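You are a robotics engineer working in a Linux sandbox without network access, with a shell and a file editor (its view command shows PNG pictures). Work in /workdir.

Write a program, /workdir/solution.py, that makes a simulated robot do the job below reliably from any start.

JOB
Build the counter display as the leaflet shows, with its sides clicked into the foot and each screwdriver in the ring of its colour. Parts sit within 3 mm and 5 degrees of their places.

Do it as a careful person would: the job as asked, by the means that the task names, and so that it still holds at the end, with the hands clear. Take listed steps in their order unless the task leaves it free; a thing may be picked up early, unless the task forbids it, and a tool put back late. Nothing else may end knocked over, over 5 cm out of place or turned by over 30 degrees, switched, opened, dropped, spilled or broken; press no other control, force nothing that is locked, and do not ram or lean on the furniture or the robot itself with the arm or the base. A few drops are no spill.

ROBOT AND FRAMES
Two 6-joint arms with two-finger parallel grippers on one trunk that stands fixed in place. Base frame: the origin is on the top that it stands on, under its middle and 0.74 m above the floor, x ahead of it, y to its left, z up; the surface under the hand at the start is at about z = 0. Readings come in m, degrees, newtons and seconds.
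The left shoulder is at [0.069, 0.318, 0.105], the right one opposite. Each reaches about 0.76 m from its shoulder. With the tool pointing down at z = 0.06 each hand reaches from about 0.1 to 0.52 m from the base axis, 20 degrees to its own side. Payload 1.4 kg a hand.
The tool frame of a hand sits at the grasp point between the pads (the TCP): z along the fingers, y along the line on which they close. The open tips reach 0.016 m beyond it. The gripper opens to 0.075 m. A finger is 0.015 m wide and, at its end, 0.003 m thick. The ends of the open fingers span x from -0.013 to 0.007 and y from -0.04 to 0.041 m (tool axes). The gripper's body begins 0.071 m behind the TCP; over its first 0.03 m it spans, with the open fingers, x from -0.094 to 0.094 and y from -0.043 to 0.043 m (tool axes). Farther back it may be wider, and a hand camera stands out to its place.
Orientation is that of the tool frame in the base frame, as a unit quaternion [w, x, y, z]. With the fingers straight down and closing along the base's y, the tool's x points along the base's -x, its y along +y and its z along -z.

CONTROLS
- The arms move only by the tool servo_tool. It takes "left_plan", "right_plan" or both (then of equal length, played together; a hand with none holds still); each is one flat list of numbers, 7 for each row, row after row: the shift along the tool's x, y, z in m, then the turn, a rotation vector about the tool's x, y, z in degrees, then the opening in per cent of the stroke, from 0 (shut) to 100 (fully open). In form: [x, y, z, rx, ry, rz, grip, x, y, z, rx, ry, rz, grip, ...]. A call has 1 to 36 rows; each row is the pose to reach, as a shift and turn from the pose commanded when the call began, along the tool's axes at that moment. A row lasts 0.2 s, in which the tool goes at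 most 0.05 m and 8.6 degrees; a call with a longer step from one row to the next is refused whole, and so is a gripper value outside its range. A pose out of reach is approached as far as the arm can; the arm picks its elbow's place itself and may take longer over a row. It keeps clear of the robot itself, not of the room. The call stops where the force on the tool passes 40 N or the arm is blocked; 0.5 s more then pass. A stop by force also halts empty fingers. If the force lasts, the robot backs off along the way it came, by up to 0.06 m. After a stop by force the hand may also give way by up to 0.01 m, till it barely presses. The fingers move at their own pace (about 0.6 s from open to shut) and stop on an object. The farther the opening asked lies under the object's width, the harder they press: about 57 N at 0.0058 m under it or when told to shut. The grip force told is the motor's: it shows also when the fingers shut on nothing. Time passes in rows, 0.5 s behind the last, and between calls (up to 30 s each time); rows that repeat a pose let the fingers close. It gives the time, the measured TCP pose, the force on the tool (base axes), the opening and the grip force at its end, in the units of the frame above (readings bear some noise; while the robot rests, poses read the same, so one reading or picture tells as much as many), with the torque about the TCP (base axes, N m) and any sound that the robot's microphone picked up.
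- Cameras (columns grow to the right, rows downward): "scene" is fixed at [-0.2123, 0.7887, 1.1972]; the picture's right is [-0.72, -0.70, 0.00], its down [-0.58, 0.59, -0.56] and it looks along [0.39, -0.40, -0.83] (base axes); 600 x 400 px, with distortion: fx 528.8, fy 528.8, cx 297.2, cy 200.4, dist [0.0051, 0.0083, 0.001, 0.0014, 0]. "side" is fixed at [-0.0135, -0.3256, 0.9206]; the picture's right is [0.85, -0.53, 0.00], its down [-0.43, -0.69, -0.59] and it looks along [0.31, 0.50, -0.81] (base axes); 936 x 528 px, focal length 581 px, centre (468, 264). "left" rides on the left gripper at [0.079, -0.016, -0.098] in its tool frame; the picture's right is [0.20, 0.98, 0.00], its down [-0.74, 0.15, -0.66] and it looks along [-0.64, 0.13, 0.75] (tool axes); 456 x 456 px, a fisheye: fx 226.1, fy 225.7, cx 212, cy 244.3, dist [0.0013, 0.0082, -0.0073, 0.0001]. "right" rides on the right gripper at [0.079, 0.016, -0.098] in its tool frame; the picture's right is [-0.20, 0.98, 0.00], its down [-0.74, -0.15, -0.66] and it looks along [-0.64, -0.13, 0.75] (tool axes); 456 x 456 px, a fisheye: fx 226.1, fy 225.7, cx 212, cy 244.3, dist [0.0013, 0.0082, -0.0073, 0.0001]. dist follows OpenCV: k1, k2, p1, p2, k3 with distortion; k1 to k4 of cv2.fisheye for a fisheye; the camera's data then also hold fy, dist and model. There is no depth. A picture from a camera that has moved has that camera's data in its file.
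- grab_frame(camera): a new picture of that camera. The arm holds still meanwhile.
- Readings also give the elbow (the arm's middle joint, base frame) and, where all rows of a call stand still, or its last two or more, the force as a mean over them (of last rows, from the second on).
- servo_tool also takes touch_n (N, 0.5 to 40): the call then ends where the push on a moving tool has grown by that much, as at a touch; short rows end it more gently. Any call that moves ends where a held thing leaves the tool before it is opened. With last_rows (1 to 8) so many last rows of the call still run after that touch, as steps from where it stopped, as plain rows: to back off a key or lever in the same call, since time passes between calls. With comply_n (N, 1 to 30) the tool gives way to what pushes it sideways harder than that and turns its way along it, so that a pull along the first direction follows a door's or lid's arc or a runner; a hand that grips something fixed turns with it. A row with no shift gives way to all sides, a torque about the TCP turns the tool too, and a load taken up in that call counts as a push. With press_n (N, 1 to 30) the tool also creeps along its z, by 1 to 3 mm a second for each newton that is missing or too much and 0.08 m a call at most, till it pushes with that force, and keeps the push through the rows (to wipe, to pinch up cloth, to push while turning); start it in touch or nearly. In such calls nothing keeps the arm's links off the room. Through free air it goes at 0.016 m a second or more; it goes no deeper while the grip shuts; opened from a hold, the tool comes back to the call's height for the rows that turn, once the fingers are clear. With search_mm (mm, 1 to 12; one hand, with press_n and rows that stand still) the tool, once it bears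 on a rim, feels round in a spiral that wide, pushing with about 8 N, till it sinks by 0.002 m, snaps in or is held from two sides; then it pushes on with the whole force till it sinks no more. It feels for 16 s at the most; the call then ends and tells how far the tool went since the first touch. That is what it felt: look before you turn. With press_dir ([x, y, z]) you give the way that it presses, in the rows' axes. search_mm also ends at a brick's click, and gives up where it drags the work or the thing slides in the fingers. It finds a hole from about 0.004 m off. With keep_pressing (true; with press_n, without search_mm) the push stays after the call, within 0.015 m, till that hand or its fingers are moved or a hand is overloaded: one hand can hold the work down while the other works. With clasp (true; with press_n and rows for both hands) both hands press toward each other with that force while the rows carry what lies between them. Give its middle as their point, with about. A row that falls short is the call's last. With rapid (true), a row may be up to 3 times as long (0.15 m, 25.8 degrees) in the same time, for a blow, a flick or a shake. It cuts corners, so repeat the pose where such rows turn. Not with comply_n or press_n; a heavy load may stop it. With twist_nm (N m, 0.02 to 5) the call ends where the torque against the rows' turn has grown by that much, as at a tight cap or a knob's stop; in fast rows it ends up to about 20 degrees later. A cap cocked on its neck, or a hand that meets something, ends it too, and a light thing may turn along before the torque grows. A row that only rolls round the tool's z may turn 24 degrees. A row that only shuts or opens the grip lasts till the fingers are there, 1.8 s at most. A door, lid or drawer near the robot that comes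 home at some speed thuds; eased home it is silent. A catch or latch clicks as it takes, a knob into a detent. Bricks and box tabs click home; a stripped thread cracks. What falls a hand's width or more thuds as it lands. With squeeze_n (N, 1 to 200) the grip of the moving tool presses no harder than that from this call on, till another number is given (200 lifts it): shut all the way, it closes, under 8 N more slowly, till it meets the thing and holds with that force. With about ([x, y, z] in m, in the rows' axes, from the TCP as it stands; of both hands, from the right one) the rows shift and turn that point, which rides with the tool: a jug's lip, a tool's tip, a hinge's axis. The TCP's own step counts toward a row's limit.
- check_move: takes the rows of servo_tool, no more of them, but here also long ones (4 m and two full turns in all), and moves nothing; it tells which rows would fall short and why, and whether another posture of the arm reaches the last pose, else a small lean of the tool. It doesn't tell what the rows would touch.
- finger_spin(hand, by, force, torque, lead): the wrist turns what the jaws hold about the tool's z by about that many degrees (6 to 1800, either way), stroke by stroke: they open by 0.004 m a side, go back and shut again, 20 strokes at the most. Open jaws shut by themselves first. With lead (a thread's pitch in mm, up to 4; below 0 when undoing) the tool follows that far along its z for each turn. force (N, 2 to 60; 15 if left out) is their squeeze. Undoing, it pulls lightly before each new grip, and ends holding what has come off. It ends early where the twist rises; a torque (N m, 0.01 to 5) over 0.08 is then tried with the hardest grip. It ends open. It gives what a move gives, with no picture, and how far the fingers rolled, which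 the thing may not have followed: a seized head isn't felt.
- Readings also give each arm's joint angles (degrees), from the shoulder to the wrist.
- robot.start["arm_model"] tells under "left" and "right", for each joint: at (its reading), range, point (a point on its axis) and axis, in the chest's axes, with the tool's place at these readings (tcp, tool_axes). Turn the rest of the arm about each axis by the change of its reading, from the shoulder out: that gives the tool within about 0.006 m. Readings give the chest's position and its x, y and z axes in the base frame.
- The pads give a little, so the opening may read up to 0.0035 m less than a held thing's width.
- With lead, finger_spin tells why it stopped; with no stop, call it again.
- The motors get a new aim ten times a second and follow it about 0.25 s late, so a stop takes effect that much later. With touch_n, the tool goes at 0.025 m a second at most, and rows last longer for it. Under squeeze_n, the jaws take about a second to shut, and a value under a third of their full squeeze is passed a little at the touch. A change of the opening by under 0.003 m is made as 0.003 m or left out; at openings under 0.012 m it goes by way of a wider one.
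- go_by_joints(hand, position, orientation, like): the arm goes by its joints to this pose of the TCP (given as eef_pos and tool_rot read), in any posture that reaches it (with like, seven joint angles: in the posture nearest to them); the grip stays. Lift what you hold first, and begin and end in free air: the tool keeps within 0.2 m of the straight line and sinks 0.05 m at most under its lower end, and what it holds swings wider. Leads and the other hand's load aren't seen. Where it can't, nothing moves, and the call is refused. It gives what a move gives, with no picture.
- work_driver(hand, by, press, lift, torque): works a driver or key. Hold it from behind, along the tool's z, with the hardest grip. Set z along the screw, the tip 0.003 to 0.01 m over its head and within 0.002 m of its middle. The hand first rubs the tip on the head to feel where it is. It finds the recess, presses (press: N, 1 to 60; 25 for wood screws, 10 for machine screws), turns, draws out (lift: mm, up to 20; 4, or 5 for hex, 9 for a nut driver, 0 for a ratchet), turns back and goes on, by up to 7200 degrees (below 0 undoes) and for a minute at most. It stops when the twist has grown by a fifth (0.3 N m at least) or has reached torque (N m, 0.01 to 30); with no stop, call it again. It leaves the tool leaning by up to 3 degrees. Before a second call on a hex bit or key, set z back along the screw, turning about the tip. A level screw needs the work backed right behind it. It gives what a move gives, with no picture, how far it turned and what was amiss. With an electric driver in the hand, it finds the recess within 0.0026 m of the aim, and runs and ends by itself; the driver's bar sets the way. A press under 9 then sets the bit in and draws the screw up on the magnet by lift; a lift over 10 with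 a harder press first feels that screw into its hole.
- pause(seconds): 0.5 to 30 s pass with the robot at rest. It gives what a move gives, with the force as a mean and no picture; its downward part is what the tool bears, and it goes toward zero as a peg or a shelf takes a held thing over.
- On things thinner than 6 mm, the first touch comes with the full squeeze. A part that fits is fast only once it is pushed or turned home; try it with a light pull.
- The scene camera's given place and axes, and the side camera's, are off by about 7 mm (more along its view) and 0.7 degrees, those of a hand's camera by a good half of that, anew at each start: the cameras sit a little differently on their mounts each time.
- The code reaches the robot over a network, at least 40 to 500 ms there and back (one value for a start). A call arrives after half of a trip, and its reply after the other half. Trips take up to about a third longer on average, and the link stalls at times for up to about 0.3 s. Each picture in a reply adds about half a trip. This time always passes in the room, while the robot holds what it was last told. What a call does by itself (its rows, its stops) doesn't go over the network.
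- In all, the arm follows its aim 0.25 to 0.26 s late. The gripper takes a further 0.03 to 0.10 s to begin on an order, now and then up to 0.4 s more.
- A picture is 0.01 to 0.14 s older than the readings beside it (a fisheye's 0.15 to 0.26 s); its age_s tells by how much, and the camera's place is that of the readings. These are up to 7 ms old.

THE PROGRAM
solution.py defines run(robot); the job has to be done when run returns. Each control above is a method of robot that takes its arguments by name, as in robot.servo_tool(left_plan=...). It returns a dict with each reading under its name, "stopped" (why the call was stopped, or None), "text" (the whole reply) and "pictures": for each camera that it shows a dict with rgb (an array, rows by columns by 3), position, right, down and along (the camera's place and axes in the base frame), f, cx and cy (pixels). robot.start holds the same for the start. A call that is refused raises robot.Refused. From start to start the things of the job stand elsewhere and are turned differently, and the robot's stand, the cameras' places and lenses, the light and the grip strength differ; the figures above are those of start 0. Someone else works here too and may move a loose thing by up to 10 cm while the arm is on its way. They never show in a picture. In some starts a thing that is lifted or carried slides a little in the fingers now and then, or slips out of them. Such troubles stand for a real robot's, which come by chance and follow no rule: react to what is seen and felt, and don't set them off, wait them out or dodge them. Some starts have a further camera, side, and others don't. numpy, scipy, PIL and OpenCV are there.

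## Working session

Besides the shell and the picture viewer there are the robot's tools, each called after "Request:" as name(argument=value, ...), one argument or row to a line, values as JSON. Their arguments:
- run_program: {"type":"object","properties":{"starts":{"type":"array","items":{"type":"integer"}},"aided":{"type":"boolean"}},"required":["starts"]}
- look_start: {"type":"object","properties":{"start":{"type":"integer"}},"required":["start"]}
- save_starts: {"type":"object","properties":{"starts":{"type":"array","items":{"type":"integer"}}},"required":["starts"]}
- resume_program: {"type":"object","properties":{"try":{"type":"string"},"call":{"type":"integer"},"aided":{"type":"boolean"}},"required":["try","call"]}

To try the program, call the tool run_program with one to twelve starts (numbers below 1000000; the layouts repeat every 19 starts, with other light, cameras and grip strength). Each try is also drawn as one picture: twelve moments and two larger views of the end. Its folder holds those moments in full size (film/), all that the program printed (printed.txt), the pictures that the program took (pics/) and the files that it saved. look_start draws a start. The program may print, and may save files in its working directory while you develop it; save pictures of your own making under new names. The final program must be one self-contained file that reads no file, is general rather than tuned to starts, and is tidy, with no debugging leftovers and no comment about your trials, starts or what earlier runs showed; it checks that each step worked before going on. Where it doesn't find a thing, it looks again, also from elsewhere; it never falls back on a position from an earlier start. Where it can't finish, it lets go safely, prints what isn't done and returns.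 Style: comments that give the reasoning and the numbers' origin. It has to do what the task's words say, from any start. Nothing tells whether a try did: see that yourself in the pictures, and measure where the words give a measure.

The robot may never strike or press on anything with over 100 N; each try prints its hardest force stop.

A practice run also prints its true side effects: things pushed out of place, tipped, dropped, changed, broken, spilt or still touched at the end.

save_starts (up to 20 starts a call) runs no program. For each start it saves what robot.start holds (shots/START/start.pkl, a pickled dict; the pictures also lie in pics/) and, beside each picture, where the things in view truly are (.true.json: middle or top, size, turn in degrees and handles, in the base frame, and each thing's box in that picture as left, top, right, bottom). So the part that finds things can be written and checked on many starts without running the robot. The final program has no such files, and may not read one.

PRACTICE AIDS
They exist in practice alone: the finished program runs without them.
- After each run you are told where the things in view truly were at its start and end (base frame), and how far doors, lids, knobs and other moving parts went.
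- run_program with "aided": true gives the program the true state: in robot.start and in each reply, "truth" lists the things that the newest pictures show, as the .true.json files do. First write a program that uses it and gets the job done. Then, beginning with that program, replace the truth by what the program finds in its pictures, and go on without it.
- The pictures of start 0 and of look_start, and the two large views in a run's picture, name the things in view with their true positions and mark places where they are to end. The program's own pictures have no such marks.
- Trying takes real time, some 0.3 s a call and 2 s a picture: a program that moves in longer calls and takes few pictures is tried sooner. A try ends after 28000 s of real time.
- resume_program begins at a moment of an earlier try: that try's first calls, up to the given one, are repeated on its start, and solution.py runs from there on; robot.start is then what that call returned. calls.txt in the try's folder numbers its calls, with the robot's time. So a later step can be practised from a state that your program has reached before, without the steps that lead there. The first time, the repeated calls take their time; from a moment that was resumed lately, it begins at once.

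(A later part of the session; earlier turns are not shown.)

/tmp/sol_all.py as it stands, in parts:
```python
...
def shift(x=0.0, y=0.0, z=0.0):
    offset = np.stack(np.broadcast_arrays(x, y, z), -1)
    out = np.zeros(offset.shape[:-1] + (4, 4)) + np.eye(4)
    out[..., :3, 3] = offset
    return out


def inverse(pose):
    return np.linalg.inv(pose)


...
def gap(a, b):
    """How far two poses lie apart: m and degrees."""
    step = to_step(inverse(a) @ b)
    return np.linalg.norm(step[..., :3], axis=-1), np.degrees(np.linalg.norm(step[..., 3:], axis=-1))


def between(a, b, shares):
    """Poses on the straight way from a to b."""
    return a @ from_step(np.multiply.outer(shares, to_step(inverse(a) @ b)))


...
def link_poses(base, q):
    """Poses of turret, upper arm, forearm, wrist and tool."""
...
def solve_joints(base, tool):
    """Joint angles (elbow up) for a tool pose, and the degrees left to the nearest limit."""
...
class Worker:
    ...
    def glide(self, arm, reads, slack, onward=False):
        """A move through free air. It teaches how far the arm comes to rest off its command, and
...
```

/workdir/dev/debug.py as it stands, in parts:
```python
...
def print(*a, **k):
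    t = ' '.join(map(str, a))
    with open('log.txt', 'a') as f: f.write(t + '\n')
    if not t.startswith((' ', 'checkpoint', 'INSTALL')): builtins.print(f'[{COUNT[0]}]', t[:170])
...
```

View /workdir/v/a.png

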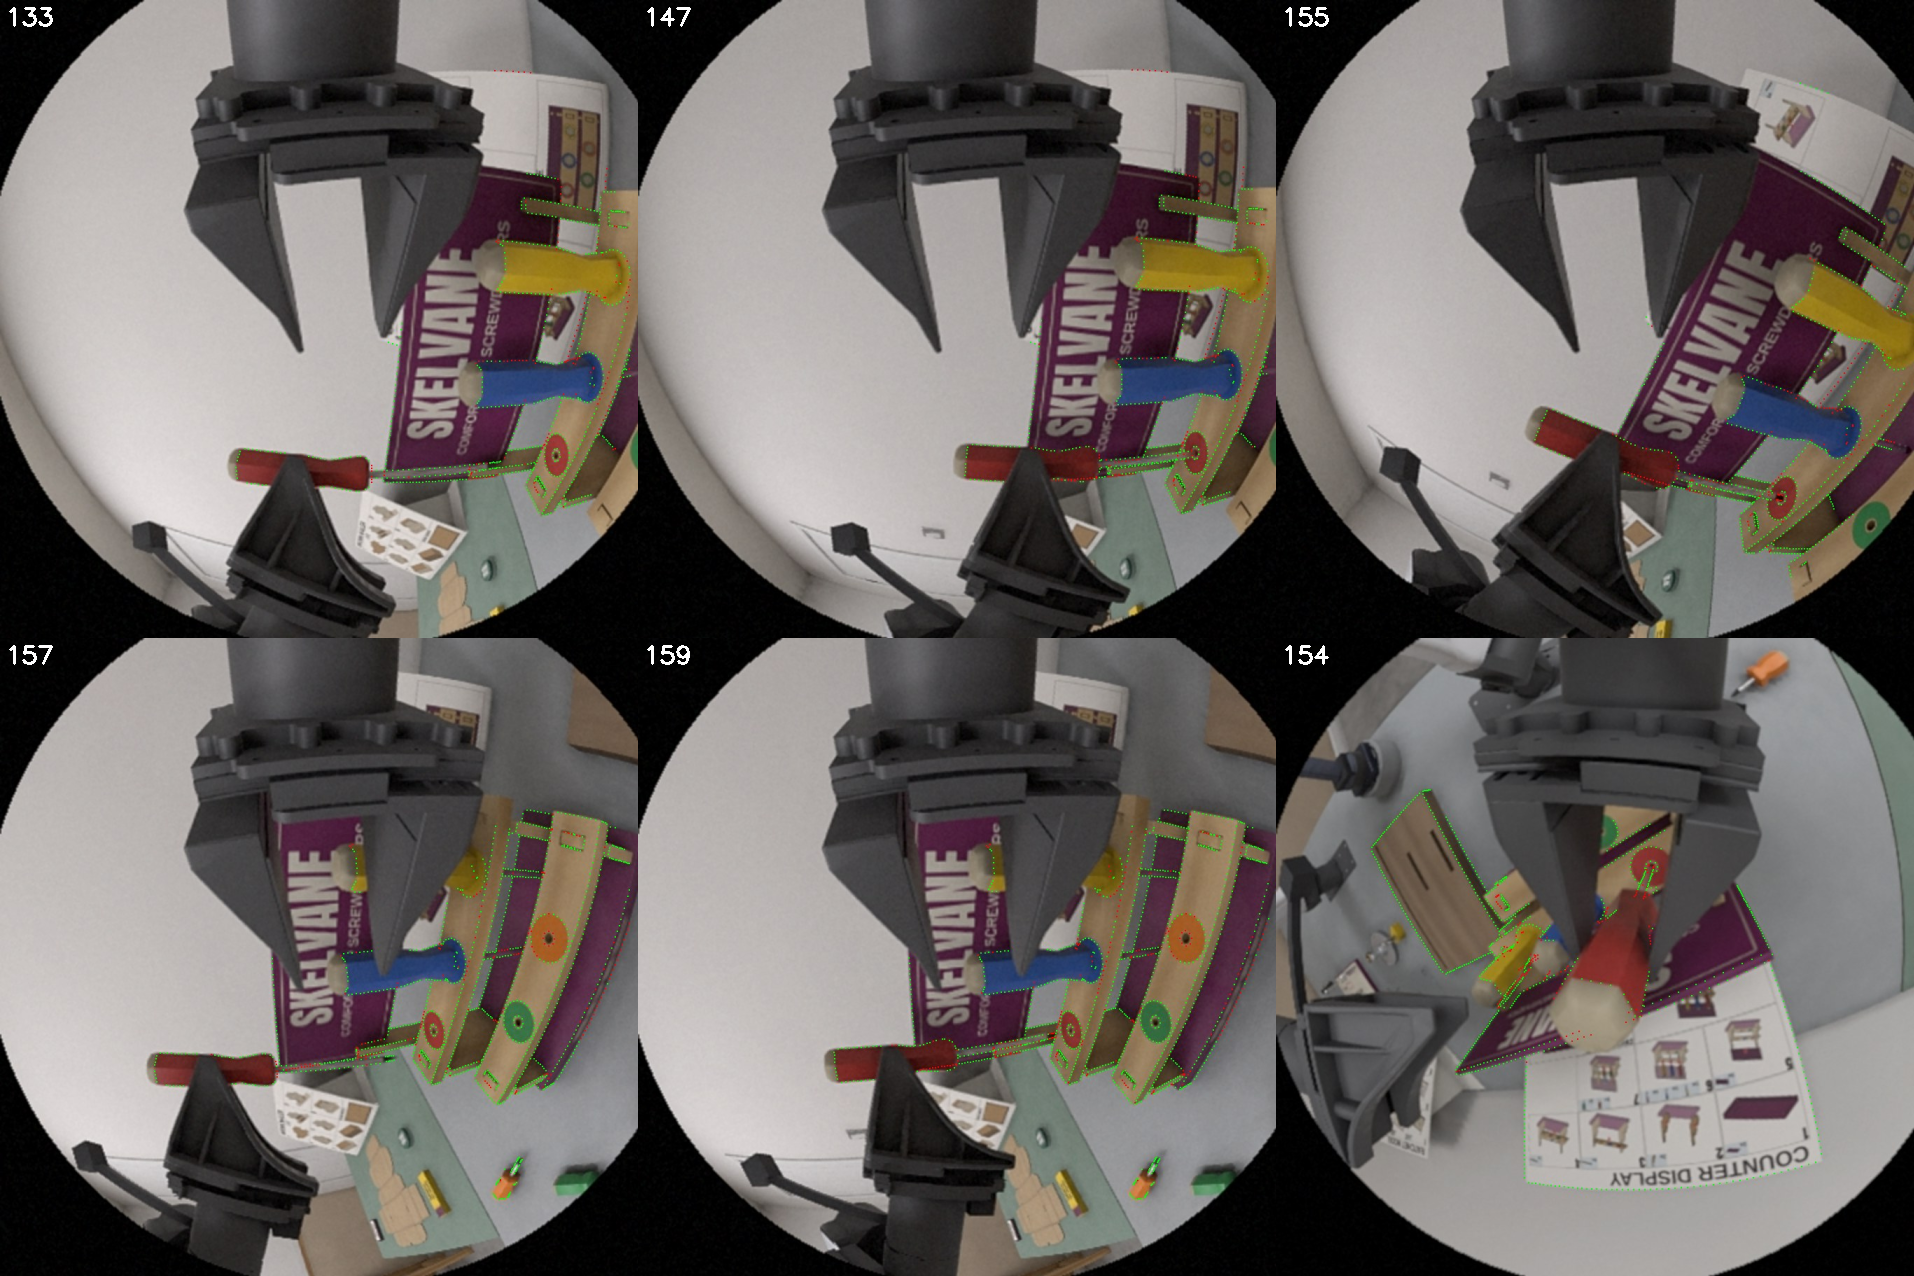

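```bash
cd /workdir; cat > dev/t118.py <<'E'
exec(open('/workdir/dev/lib.py').read())
np.set_printoptions(precision=1,suppress=True,linewidth=200)
allr=[]
for run in sys.argv[1:]:
  for d in sorted(glob.glob('/workdir/runs/'+run+'*')):
    if not os.path.exists(d+'/glide.txt'): continue
    A=np.loadtxt(d+'/glide.txt');G=[np.eye(4),np.eye(4)];base=[shift(.06,.3,.1051),shift(.06,-.3,.1051)]
    stops='stopped' in open(d+'/log.txt').read()
    for n,r in enumerate(A):
        k=int(r[1]);way=r[2]/1e3
        aim=link_poses(base[k],r[20:26])[-1];read=link_poses(base[k],r[26:32])[-1]
        cmd=G[k]@aim
        e=np.r_[(read-cmd)[:3,3]*1e3,gap(cmd,read)[1]];old=np.r_[(read-aim)[:3,3]*1e3,gap(aim,read)[1]]
        dq=r[26:32]-solve_joints(base[k],cmd)[0]
        allr.append([way,*e,*old,*dq,stops])
        if len(sys.argv)==2 and len(run)>8: print(int(r[0]),k,round(r[2]),e,old,dq)
        new=read if r[4] else between(aim,read,min(1,.5+way/.04))
        if r[4]: cmd=G[k]@read
        G[k]=cmd@inverse(new)
R=np.array(allr);R=R[R[:,-1]==0]
for lo,hi in((0,.01),(.01,.05),(.05,.3),(.3,5)):
    m=(R[:,0]>=lo)&(R[:,0]<hi)
    print(lo,hi,m.sum(),'cmd',np.percentile(np.linalg.norm(R[m,1:4],axis=1),[50,90,99]),np.percentile(R[m,4],[50,90,99]),'aim',np.percentile(np.linalg.norm(R[m,5:8],axis=1),[50,90,99]),np.percentile(R[m,8],[50,90,99]))
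E
python3 dev/t118.py 060_start149 | head -120
```

```text
1 0 171 [-0.1 -0.3 -1.4  0.4] [-0.1 -0.3 -1.4  0.4] [-0.   0.2 -0.1  0.2  0.1 -0. ]
2 0 371 [ 0.4 -0.  -0.7  0.2] [ 0.4  0.1 -0.8  0.4] [-0.1 -0.   0.1 -0.1  0.1  0.1]
3 1 170 [-0.1  0.2 -2.   0.4] [-0.1  0.2 -2.   0.4] [ 0.1  0.1  0.3 -0.   0.2  0.1]
4 1 248 [0.6 0.5 0.2 0.5] [0.8 0.2 0.9 0.2] [ 0.6  0.4 -0.5  0.5  0.7  0.2]
9 0 250 [ 0.2  0.1 -1.3  0.1] [ 0.3  0.5 -0.6  0.2] [ 0.  -0.1  0.4 -0.3 -0.  -0.1]
11 0 125 [ 0.1  0.6 -0.7  0.3] [-0.2  0.5  0.5  0.4] [-0.  -0.1  0.3 -0.2 -0.2  0.2]
14 0 299 [ 0.8  0.7 -1.1  0.7] [ 0.8 -0.4  0.4  0.8] [-0.1  0.   0.2  0.  -0.6 -0.5]
16 0 393 [ 0.  -0.7 -1.   0.2] [ 2.2 -3.7 -2.   0.8] [-0.1 -0.2  0.4 -0.3 -0.   0. ]
18 0 276 [1.6 1.2 0.3 0.4] [1.5 1.3 1.3 0.3] [-0.7  0.2 -0.  -0.3 -0.5 -0.2]
20 0 149 [ 1.3 -0.7 -0.8  0.4] [-0.7 -2.4 -1.8  0.6] [-0.1 -0.3  0.2 -0.1  0.3 -0.2]
22 0 143 [-1.9  0.8  0.3  0.5] [-3.1  1.8  0.1  0.9] [ 0.4  0.3 -0.4  0.4 -0.1  0.3]
23 1 205 [ 1.6  0.3 -0.3  0.3] [ 1.1 -0.3 -0.8  0.8] [-0.1 -0.   0.2 -0.5 -0.2 -0. ]
25 1 131 [-1.5 -0.8 -1.5  0.5] [-3.  -1.  -1.9  0.8] [ 0.  -0.2  0.4  0.1 -0.1 -0.3]
28 1 317 [ 0.3 -1.  -0.7  0.5] [2.6 0.5 0.9 0.7] [0.  0.  0.  0.2 0.3 0.2]
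31 1 559 [ 0.4  1.3 -0.4  0.3] [ 2.4  2.8 -2.7  0.6] [ 0.6 -0.1  0.1  0.   0.4 -0. ]
32 0 293 [-0.2  1.1  0.8  0.2] [2.7 0.6 0.8 0.6] [ 0.2  0.  -0.2  0.2 -0.1  0.2]
35 0 306 [ 0.2  1.4 -1.2  0.3] [ 0.2  0.7 -1.1  0.3] [ 0.3 -0.   0.3 -0.1  0.2  0.4]
37 0 50 [-0.1  1.2  1.9  0.3] [-0.  -0.3  3.2  0.6] [ 0.  -0.4 -0.1  0.2 -0.2  0. ]
38 0 3 [-0.6  0.6  1.1  0.4] [-0.6 -0.5 -0.8  0.1] [-0.2 -0.4  0.2  0.  -0.4 -0.1]
40 0 40 [0.5 1.  0.8 0.4] [ 0.7  0.1 -0.8  0.1] [ 0.  -0.2  0.1 -0.1 -0.3 -0. ]
42 0 1 [ 0.5  0.2 -0.4  0.6] [ 0.  -0.8 -1.1  0.4] [-0.3  0.2 -0.   0.  -0.6 -0.2]
43 0 1 [ 0.6  0.  -1.   0.7] [ 0.1 -0.6 -1.1  0.4] [-0.4  0.4 -0.1  0.  -0.8 -0.3]
44 0 1 [-0.2  0.4 -1.2  0.5] [-0.7  0.1 -0.8  0.3] [-0.2 -0.1  0.4 -0.3 -0.5  0. ]
46 0 30 [-1.4  1.5 -4.   0.7] [-1.5  1.4 -3.2  0.6] [-0.2  0.1  0.8 -0.2 -0.5 -0.2]
48 0 329 [-2.3 -1.2 -2.8  0.8] [-0.5 -2.4 -2.3  1. ] [-0.2 -0.   0.4  0.3 -0.4 -0.1]
51 1 989 [ 1.7 -2.4  2.2  0.5] [ 5.  -3.8  5.4  0.8] [-0.1 -0.5  0.3  0.2  0.4  0.2]
54 0 36 [-1.3 -0.5 -3.3  1.4] [ 1.5  0.8 -0.5  0.7] [-0.2  0.9 -0.6  1.  -0.4 -0.1]
57 0 2 [-1.1 -1.3 -3.1  1.1] [ 0.2 -0.8  0.2  0.4] [-0.3  0.5 -0.2  0.6 -0.4 -0. ]
67 0 41 [ 0.3  0.8 -2.8  0.5] [ 1.2  1.7 -0.1  0.8] [-0.1  0.4  0.2 -0.3 -0.4 -0.2]
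72 1 1041 [ 1.  -0.4  1.1  0.4] [ 6.5  0.7 -1.3  0.7] [ 0.2  0.  -0.1 -0.3  0.2 -0. ]
74 0 447 [-0.4  0.3 -0.9  0.5] [-2.7 -0.2  1.4  0.7] [ 0.1 -0.2  0.4 -0.4  0.3  0.5]
76 0 53 [-0.2  1.   1.5  0.4] [0.3 1.  2.5 0.7] [-0.1 -0.5  0.2 -0.1 -0.3  0. ]
78 0 42 [-0.2 -0.3  1.6  0.6] [-0.2 -1.2 -0.   0.3] [-0.3 -0.4  0.2 -0.2 -0.5 -0.4]
80 0 1 [ 0.2  0.1 -0.5  0.4] [ 0.4  0.3 -2.1  0.4] [-0.1 -0.2  0.5 -0.5 -0.3  0.1]
81 0 1 [ 0.   0.3 -1.5  0.3] [ 0.   0.4 -2.   0.4] [-0.1 -0.2  0.6 -0.7 -0.2  0.2]
82 0 1 [ 0.1  0.1 -1.7  0.2] [ 0.1 -0.1 -1.1  0.2] [-0.  -0.1  0.6 -0.6 -0.   0.1]
84 0 29 [-1.2  1.5 -3.8  0.4] [-1.1  1.3 -2.6  0.5] [-0.1 -0.2  1.  -0.6 -0.2  0.1]
86 0 171 [-1.7  0.6 -3.6  1. ] [-0.8 -0.6 -0.9  0.9] [-0.1  0.4  0.2  0.4 -0.2 -0.1]
88 1 687 [ 1.3 -0.6 -0.7  0.5] [1.  0.2 1.3 0.6] [-0.  -0.1  0.2 -0.4  0.4  0.4]
91 0 36 [-2.6  1.  -3.9  1.4] [-0.3  0.2 -0.2  0.5] [-0.2  0.5  0.1  0.7 -0.5  0.1]
94 0 2 [-3.1  1.  -3.5  1.2] [-0.6 -0.   0.3  0.5] [0.1 0.3 0.2 0.6 0.1 0.4]
95 0 1 [-3.3  0.9 -3.3  1.1] [-0.5 -0.   0.4  0.5] [0.2 0.1 0.3 0.6 0.4 0.3]
96 0 1 [-3.5  1.2 -3.2  1. ] [-0.4  0.3  0.3  0.2] [0.1 0.  0.4 0.5 0.2 0.3]
99 0 1 [-2.2  0.8 -4.3  0.7] [ 1.1 -0.3 -0.9  0.4] [ 0.1  0.   0.7 -0.2  0.1  0.4]
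102 0 1 [-2.3  0.6 -4.5  0.6] [ 0.4 -0.3 -0.7  0.3] [-0.1 -0.   0.9 -0.3 -0.1  0.2]
112 0 41 [-0.   0.1 -2.8  0.6] [ 2.3 -0.8  1.2  0.4] [ 0.   0.3  0.3 -0.2  0.1  0.5]
116 1 692 [ 1.4  0.3 -0.4  0.5] [ 4.8 -0.2 -1.3  0.9] [ 0.5  0.2  0.  -0.1  0.3 -0.2]
119 0 423 [-0.3  1.1  0.6  0.5] [-1.2  2.1  3.7  1.2] [ 0.2 -0.1 -0.  -0.   0.2 -0.2]
121 0 53 [ 0.8 -0.8  2.6  0.5] [ 1.  -1.8  2.1  0.6] [-0.1 -0.4  0.1 -0.1 -0.  -0.1]
123 0 29 [0.8 0.1 3.2 0.4] [-0.1  0.9  0.5  0.1] [ 0.  -0.4 -0.1  0.  -0.   0.1]
125 0 1 [0.7 0.7 2.6 0.6] [-0.1  0.6 -0.5  0.4] [ 0.  -0.6  0.5 -0.6 -0.2  0.5]
127 0 23 [-1.1  0.3 -6.   0.8] [-1.7 -0.1 -8.9  1.2] [ 0.   0.7  0.3 -0.3 -0.1  0.2]
128 0 9 [-1.3 -0.4 -6.7  0.9] [-0.3 -0.6 -0.7  0.1] [-0.1  0.8  0.3 -0.2 -0.1  0.1]
131 0 552 [-1.4 -0.9 -1.2  0.5] [-2.4 -0.8  3.2  0.9] [ 0.  -0.1  0.1  0.2  0.5 -0.1]
133 1 930 [ 0.9 -0.7  3.8  0.4] [ 4.6 -0.4  6.3  0.8] [-0.1 -0.4 -0.1  0.2  0.  -0.1]
136 0 46 [-0.5 -1.3 -0.5  0.3] [ 1.  -0.2  0.8  0.3] [-0.2  0.  -0.1  0.2  0.2 -0.3]
139 0 1 [-0.7 -0.4 -2.   0.6] [-0.2  0.9 -1.5  0.6] [0.  0.3 0.1 0.2 0.2 0.1]
140 0 1 [-0.7 -0.2 -2.8  0.9] [-0.1  0.6 -1.5  0.6] [0.  0.4 0.1 0.3 0.2 0.2]
141 0 1 [-0.3 -0.1 -3.5  0.9] [ 0.3  0.4 -1.4  0.4] [0.  0.5 0.2 0.  0.1 0.3]
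142 0 1 [-0.4 -0.  -4.6  1. ] [ 0.1  0.3 -1.8  0.2] [ 0.1  0.4  0.4 -0.2  0.3  0.4]
148 0 29 [ 0.6  0.9 -2.7  0.3] [1.1 1.1 1.  0.7] [ 0.2  0.3  0.2 -0.4  0.1  0.1]
152 1 930 [ 1.7  0.7 -0.7  0.2] [ 2.2  1.9 -1.   0.2] [ 0.6  0.   0.2 -0.2  0.4  0.4]
155 0 604 [0.2 1.1 0.2 0.6] [-0.2  0.5  2.2  0.8] [-0.1  0.1 -0.2 -0.1 -0.2  0.5]
157 0 52 [-0.4  1.4  0.7  0.6] [-0.5  0.1  0.5  0.3] [-0.1  0.  -0.3  0.1 -0.5  0.3]
159 0 25 [-0.1  1.9  0.6  0.4] [ 0.4  0.3 -0.   0.3] [ 0.1  0.  -0.3  0.  -0.3  0.2]
161 0 1 [0.1 1.8 0.3 0.3] [ 0.2 -0.1 -0.3  0.4] [ 0.2  0.5 -0.5  0.1 -0.2  0.2]
163 0 25 [-0.3  1.  -3.1  0.2] [-0.4 -0.8 -3.6  0.1] [ 0.1  0.4  0.5 -0.8 -0.1  0.2]
165 0 161 [ 0.1  2.9 -2.7  0.8] [0.2 2.2 0.6 0.7] [ 0.1  0.1  0.3 -0.7 -0.7  0.3]
168 1 949 [ 2.  -0.   2.7  0.4] [ 0.1 -1.1  2.1  0.3] [-0.1 -0.2 -0.3  0.4  0.2 -0.2]
171 0 42 [-1.1  2.1 -2.3  0.8] [-1.1 -1.2  0.5  0.5] [ 0.1  0.3  0.1 -0.1 -0.7  0.4]
172 0 2 [-0.5  1.5 -2.2  0.8] [ 0.6 -0.7  0.1  0.5] [-0.1  0.5 -0.1  0.1 -0.7 -0. ]
175 0 2 [-0.8  1.2 -2.5  0.7] [-0.  -0.5 -0.3  0.4] [-0.1  0.   0.3 -0.3 -0.7 -0.2]
182 0 26 [ 0.8  0.1 -3.2  0.6] [ 1.5 -1.2 -0.9  0.3] [-0.4  0.4  0.2 -0.4 -0.6 -0.5]
186 1 949 [ 0.6 -0.6 -1.3  0.1] [ 2.3 -0.3 -3.6  0.4] [ 0.2 -0.   0.4 -0.4  0.3  0. ]
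189 0 575 [ 0.6 -0.4  0.8  0.6] [-1.5 -0.6  5.8  1.1] [ 0.1 -0.4  0.4 -0.6  0.2  0. ]
191 0 8 [-0.7 -0.8  1.4  0.4] [-1.3 -0.3  0.6  0.3] [-0.  -0.2 -0.1  0.   0.3 -0.1]
193 0 61 [-1.6 -1.1  1.4  0.3] [-1.3  0.1  0.3  0.4] [-0.3 -0.3  0.1  0.  -0.2 -0.3]
195 0 2 [-0.9  0.4 -0.5  0.5] [ 0.7  1.4 -1.9  0.3] [-0.2 -0.3  0.6 -0.4 -0.5 -0.1]
196 0 1 [-0.2  0.6 -0.8  0.3] [ 1.   0.9 -1.1  0.1] [-0.1 -0.3  0.6 -0.5 -0.3  0. ]
197 0 1 [ 0.1  0.9 -1.2  0.3] [ 0.8  0.6 -1.   0.1] [-0.  -0.2  0.6 -0.5 -0.3  0.1]
198 0 1 [ 0.2  0.9 -1.7  0.4] [ 0.5  0.4 -1.   0.2] [ 0.  -0.3  0.8 -0.8 -0.2  0.3]
200 0 43 [-0.9  1.5 -2.7  0.3] [-0.7  0.8 -1.4  0.4] [-0.  -0.3  1.1 -0.6 -0.2  0.2]
203 0 480 [  0.7   0.2 -10.2   2.4] [ 1.6 -0.2 -7.6  2.3] [-0.   0.6  0.3  1.2 -0.4 -0.3]
207 1 424 [ 0.5  0.  -0.8  0.2] [-0.6  0.4  1.3  0.2] [-0.  -0.   0.3 -0.2  0.2  0.1]
211 1 48 [-1.1 -0.8  0.2  0.3] [-1.7 -0.7  1.   0.2] [ 0.2  0.1 -0.3  0.5  0.3  0.4]
213 1 61 [-1.3 -0.7  1.2  0.3] [-0.3  0.2  1.1  0.4] [ 0.1 -0.2 -0.1  0.2  0.1  0.3]
215 1 2 [-1.2  0.5  0.   0.2] [ 0.1  1.2 -1.2  0.2] [ 0.3 -0.2  0.2 -0.2  0.4  0.3]
216 1 1 [-0.2  0.  -0.4  0.4] [ 1.   0.1 -1.   0.3] [ 0.2 -0.2  0.5 -0.5  0.5  0.2]
217 1 1 [-0.   0.2 -0.9  0.5] [ 0.7  0.3 -1.   0.3] [ 0.3 -0.2  0.7 -0.7  0.7  0.2]
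218 1 1 [-0.2  0.6 -0.3  0.2] [0.2 0.4 0.1 0.3] [ 0.2  0.1  0.  -0.   0.4  0.1]
221 0 79 [-0.1 -1.  -2.7  0.4] [-1.2 -0.8  5.9  2.3] [-0.3  0.   0.3  0.1 -0.4  0.4]
224 0 600 [2.  0.4 0.1 0.6] [ 1.1  0.5 -0.1  0.5] [-0.6 -0.   0.2 -0.4 -0.2  0.2]
225 1 327 [-1.  -1.2 -9.6  2.1] [-2.  -1.2 -9.6  2.1] [ 0.1 -0.2  0.7  1.7  0.6 -0.4]
226 0 257 [-0.5 -0.2 -0.3  0.6] [-1.3  0.8  1.   1. ] [-0.4 -0.  -0.1  0.2 -0.8 -0.4]
229 1 27 [-0.4  0.1 -9.1  1.9] [1.1 2.1 0.7 0.5] [ 0.1  0.4 -0.3  2.2  0.  -0.5]
230 1 2 [  0.9   0.4 -16.1   2.4] [ 1.2  0.3 -7.1  0.5] [-0.   0.8  0.4  1.4  0.  -0.2]
231 1 4 [  1.2   0.8 -19.4   2.7] [ 0.8  0.4 -6.5  0.6] [-0.   1.1  0.5  1.1 -0.1  0. ]
232 1 4 [  1.1   1.3 -20.4   2.7] [ 0.1  0.5 -3.6  0.2] [-0.   1.1  0.6  0.9 -0.1 -0. ]
235 1 2 [  1.2   1.3 -19.8   2.8] [ 0.   0.1 -0.9  0.2] [ 0.   1.1  0.5  1.2  0.  -0. ]
243 1 27 [  1.5   1.1 -18.4   2.8] [-0.6 -1.2  1.   0.1] [-0.   0.9  0.4  1.4 -0.1 -0. ]
244 0 128 [ 1.3  1.  -2.6  0.3] [ 1.4  1.5 -2.3  0.4] [ 0.1  0.1  0.5 -0.5 -0.1 -0.2]
248 0 358 [ 2.  -0.4 -1.4  0.5] [ 1.3 -0.6  1.2  0.8] [-0.4 -0.   0.3 -0.2  0.1  0. ]
249 1 7 [  1.6   0.5 -15.7   2.4] [-0.2 -0.9  2.7  0.4] [-0.1  0.8  0.3  1.4 -0.4 -0.1]
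250 0 284 [ 0.4  0.4 -1.2  0.1] [ 0.   2.4 -0.2  0.6] [ 0.  -0.1  0.4 -0.4 -0.  -0.1]
253 1 40 [  1.   -0.9 -13.6   2.4] [ 0.6 -0.4  3.   0.2] [-0.2  0.6  0.3  1.4 -0.3  0.2]
254 1 3 [  1.1  -1.6 -11.6   2.2] [ 0.1 -0.5  2.   0.3] [-0.2  0.3  0.5  1.2 -0.1  0.2]
255 1 1 [  1.2  -1.8 -10.6   2.1] [ 0.2 -0.4  1.8  0.2] [-0.2  0.2  0.5  1.3  0.   0.2]
258 1 2 [ 1.8 -2.  -8.8  2. ] [ 0.7 -0.4  2.7  0.4] [-0.2  0.1  0.3  1.4  0.3  0.2]
259 1 2 [ 1.9 -2.2 -7.5  2. ] [ 0.5 -0.3  2.5  0.4] [-0.1 -0.   0.3  1.6  0.6  0.1]
260 1 1 [ 1.1 -1.4 -9.2  2. ] [-0.5  0.6 -0.5  0.4] [-0.2  0.3  0.   1.6 -0.1  0.1]
261 1 1 [ 0.9 -1.  -8.9  1.7] [-0.5  0.8  0.   0.5] [-0.2  0.4  0.2  1.1 -0.2  0.1]
264 1 1 [  0.7  -0.9 -11.8   1.8] [-0.4  0.5 -2.8  0.1] [-0.1  0.4  0.7  0.6 -0.1  0.1]
265 1 1 [  0.5  -0.8 -11.6   1.7] [-0.4  0.3 -1.2  0.2] [-0.1  0.4  0.6  0.6 -0.3  0.1]
268 1 2 [  0.5  -0.4 -13.1   1.7] [-0.2  0.5 -2.   0.3] [-0.1  0.5  0.6  0.8 -0.3 -0.3]
269 1 1 [  0.5  -0.3 -14.3   2. ] [-0.1  0.3 -2.2  0.4] [-0.1  0.6  0.4  1.2 -0.4 -0.4]
270 1 1 [  0.6   0.3 -14.7   2.2] [ 0.   0.7 -1.4  0.5] [-0.1  0.8  0.3  1.1 -0.2  0.1]
271 1 1 [  1.    0.5 -15.2   2.3] [ 0.4  0.6 -1.2  0.2] [-0.1  0.9  0.1  1.4 -0.2 -0.2]
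283 1 24 [  0.8  -0.8 -16.8   2.8] [ 0.7 -0.2 -2.2  0.8] [-0.1  0.7  0.5  1.5  0.1  0.2]
284 1 2 [  1.5  -1.  -18.5   3.4] [ 0.6 -0.2 -1.7  0.7] [-0.1  0.7  0.6  1.6  0.5  0.5]
285 1 1 [  1.3  -0.8 -19.3   3.4] [ 0.1  0.  -1.6  0.3] [-0.1  0.8  0.5  2.   0.4  0.2]Exception ignored on flushing sys.stdout:
BrokenPipeError: [Errno 32] Broken pipe
```

```bash
cd /workdir && dev/build.sh dev/x0.py && ls src dev | head -80 && wc -l src/* && cp -r src src_bak_1700 && cat dev/build.sh
```

```text
dev:
base0.py
build.sh
col.py
debug.py
e1.py
e2.py
e3.py
e4.py
e5.py
e6.py
ed.py
fing.py
k0.py
lg.sh
lib.py
m1.py
m2.py
m3.py
m4.py
m5.py
m6.py
m7.py
m8.py
plot.py
rep.sh
s1.py
s2.py
s3.py
sheet.py
sum.py
t1.py
t10.py
t100.py
t101.py
t11.py
t110.py
t111.py
t112.py
t113.py
t114.py
t115.py
t116.py
t117.py
t118.py
t12.py
t13.py
t14.py
t15.py
t16.py
t17.py
t18.py
t2.py
t20.py
t21.py
t22.py
t23.py
t24.py
t3.py
t30.py
t31.py
t32.py
t33.py
t34.py
t35.py
t4.py
t40.py
t41.py
t42.py
t43.py
t44.py
t45.py
t46.py
t47.py
t5.py
t50.py
t51.py
t52.py
t53.py
t54.py
   185 src/a_geometry.py
   270 src/b_shapes.py
   689 src/c_vision.py
   139 src/d_planner.py
   213 src/e_robot.py
   337 src/f_grasps.py
   220 src/g_handling.py
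   423 src/h_job.py
  2476 total
#!/bin/bash
# usage: build.sh [main.py]  -> solution.py with debug hooks; no argument: final
cd /workdir
python3 - "$@" <<'P'
import glob,sys
s='\n\n'.join(open(f).read() for f in sorted(glob.glob('src/*.py')))
if len(sys.argv)>1: s+=open('dev/debug.py').read()+'\n'+open(sys.argv[1]).read()
exec(compile(s,'solution.py','exec'),{});open('solution.py','w').write(s)
P
```

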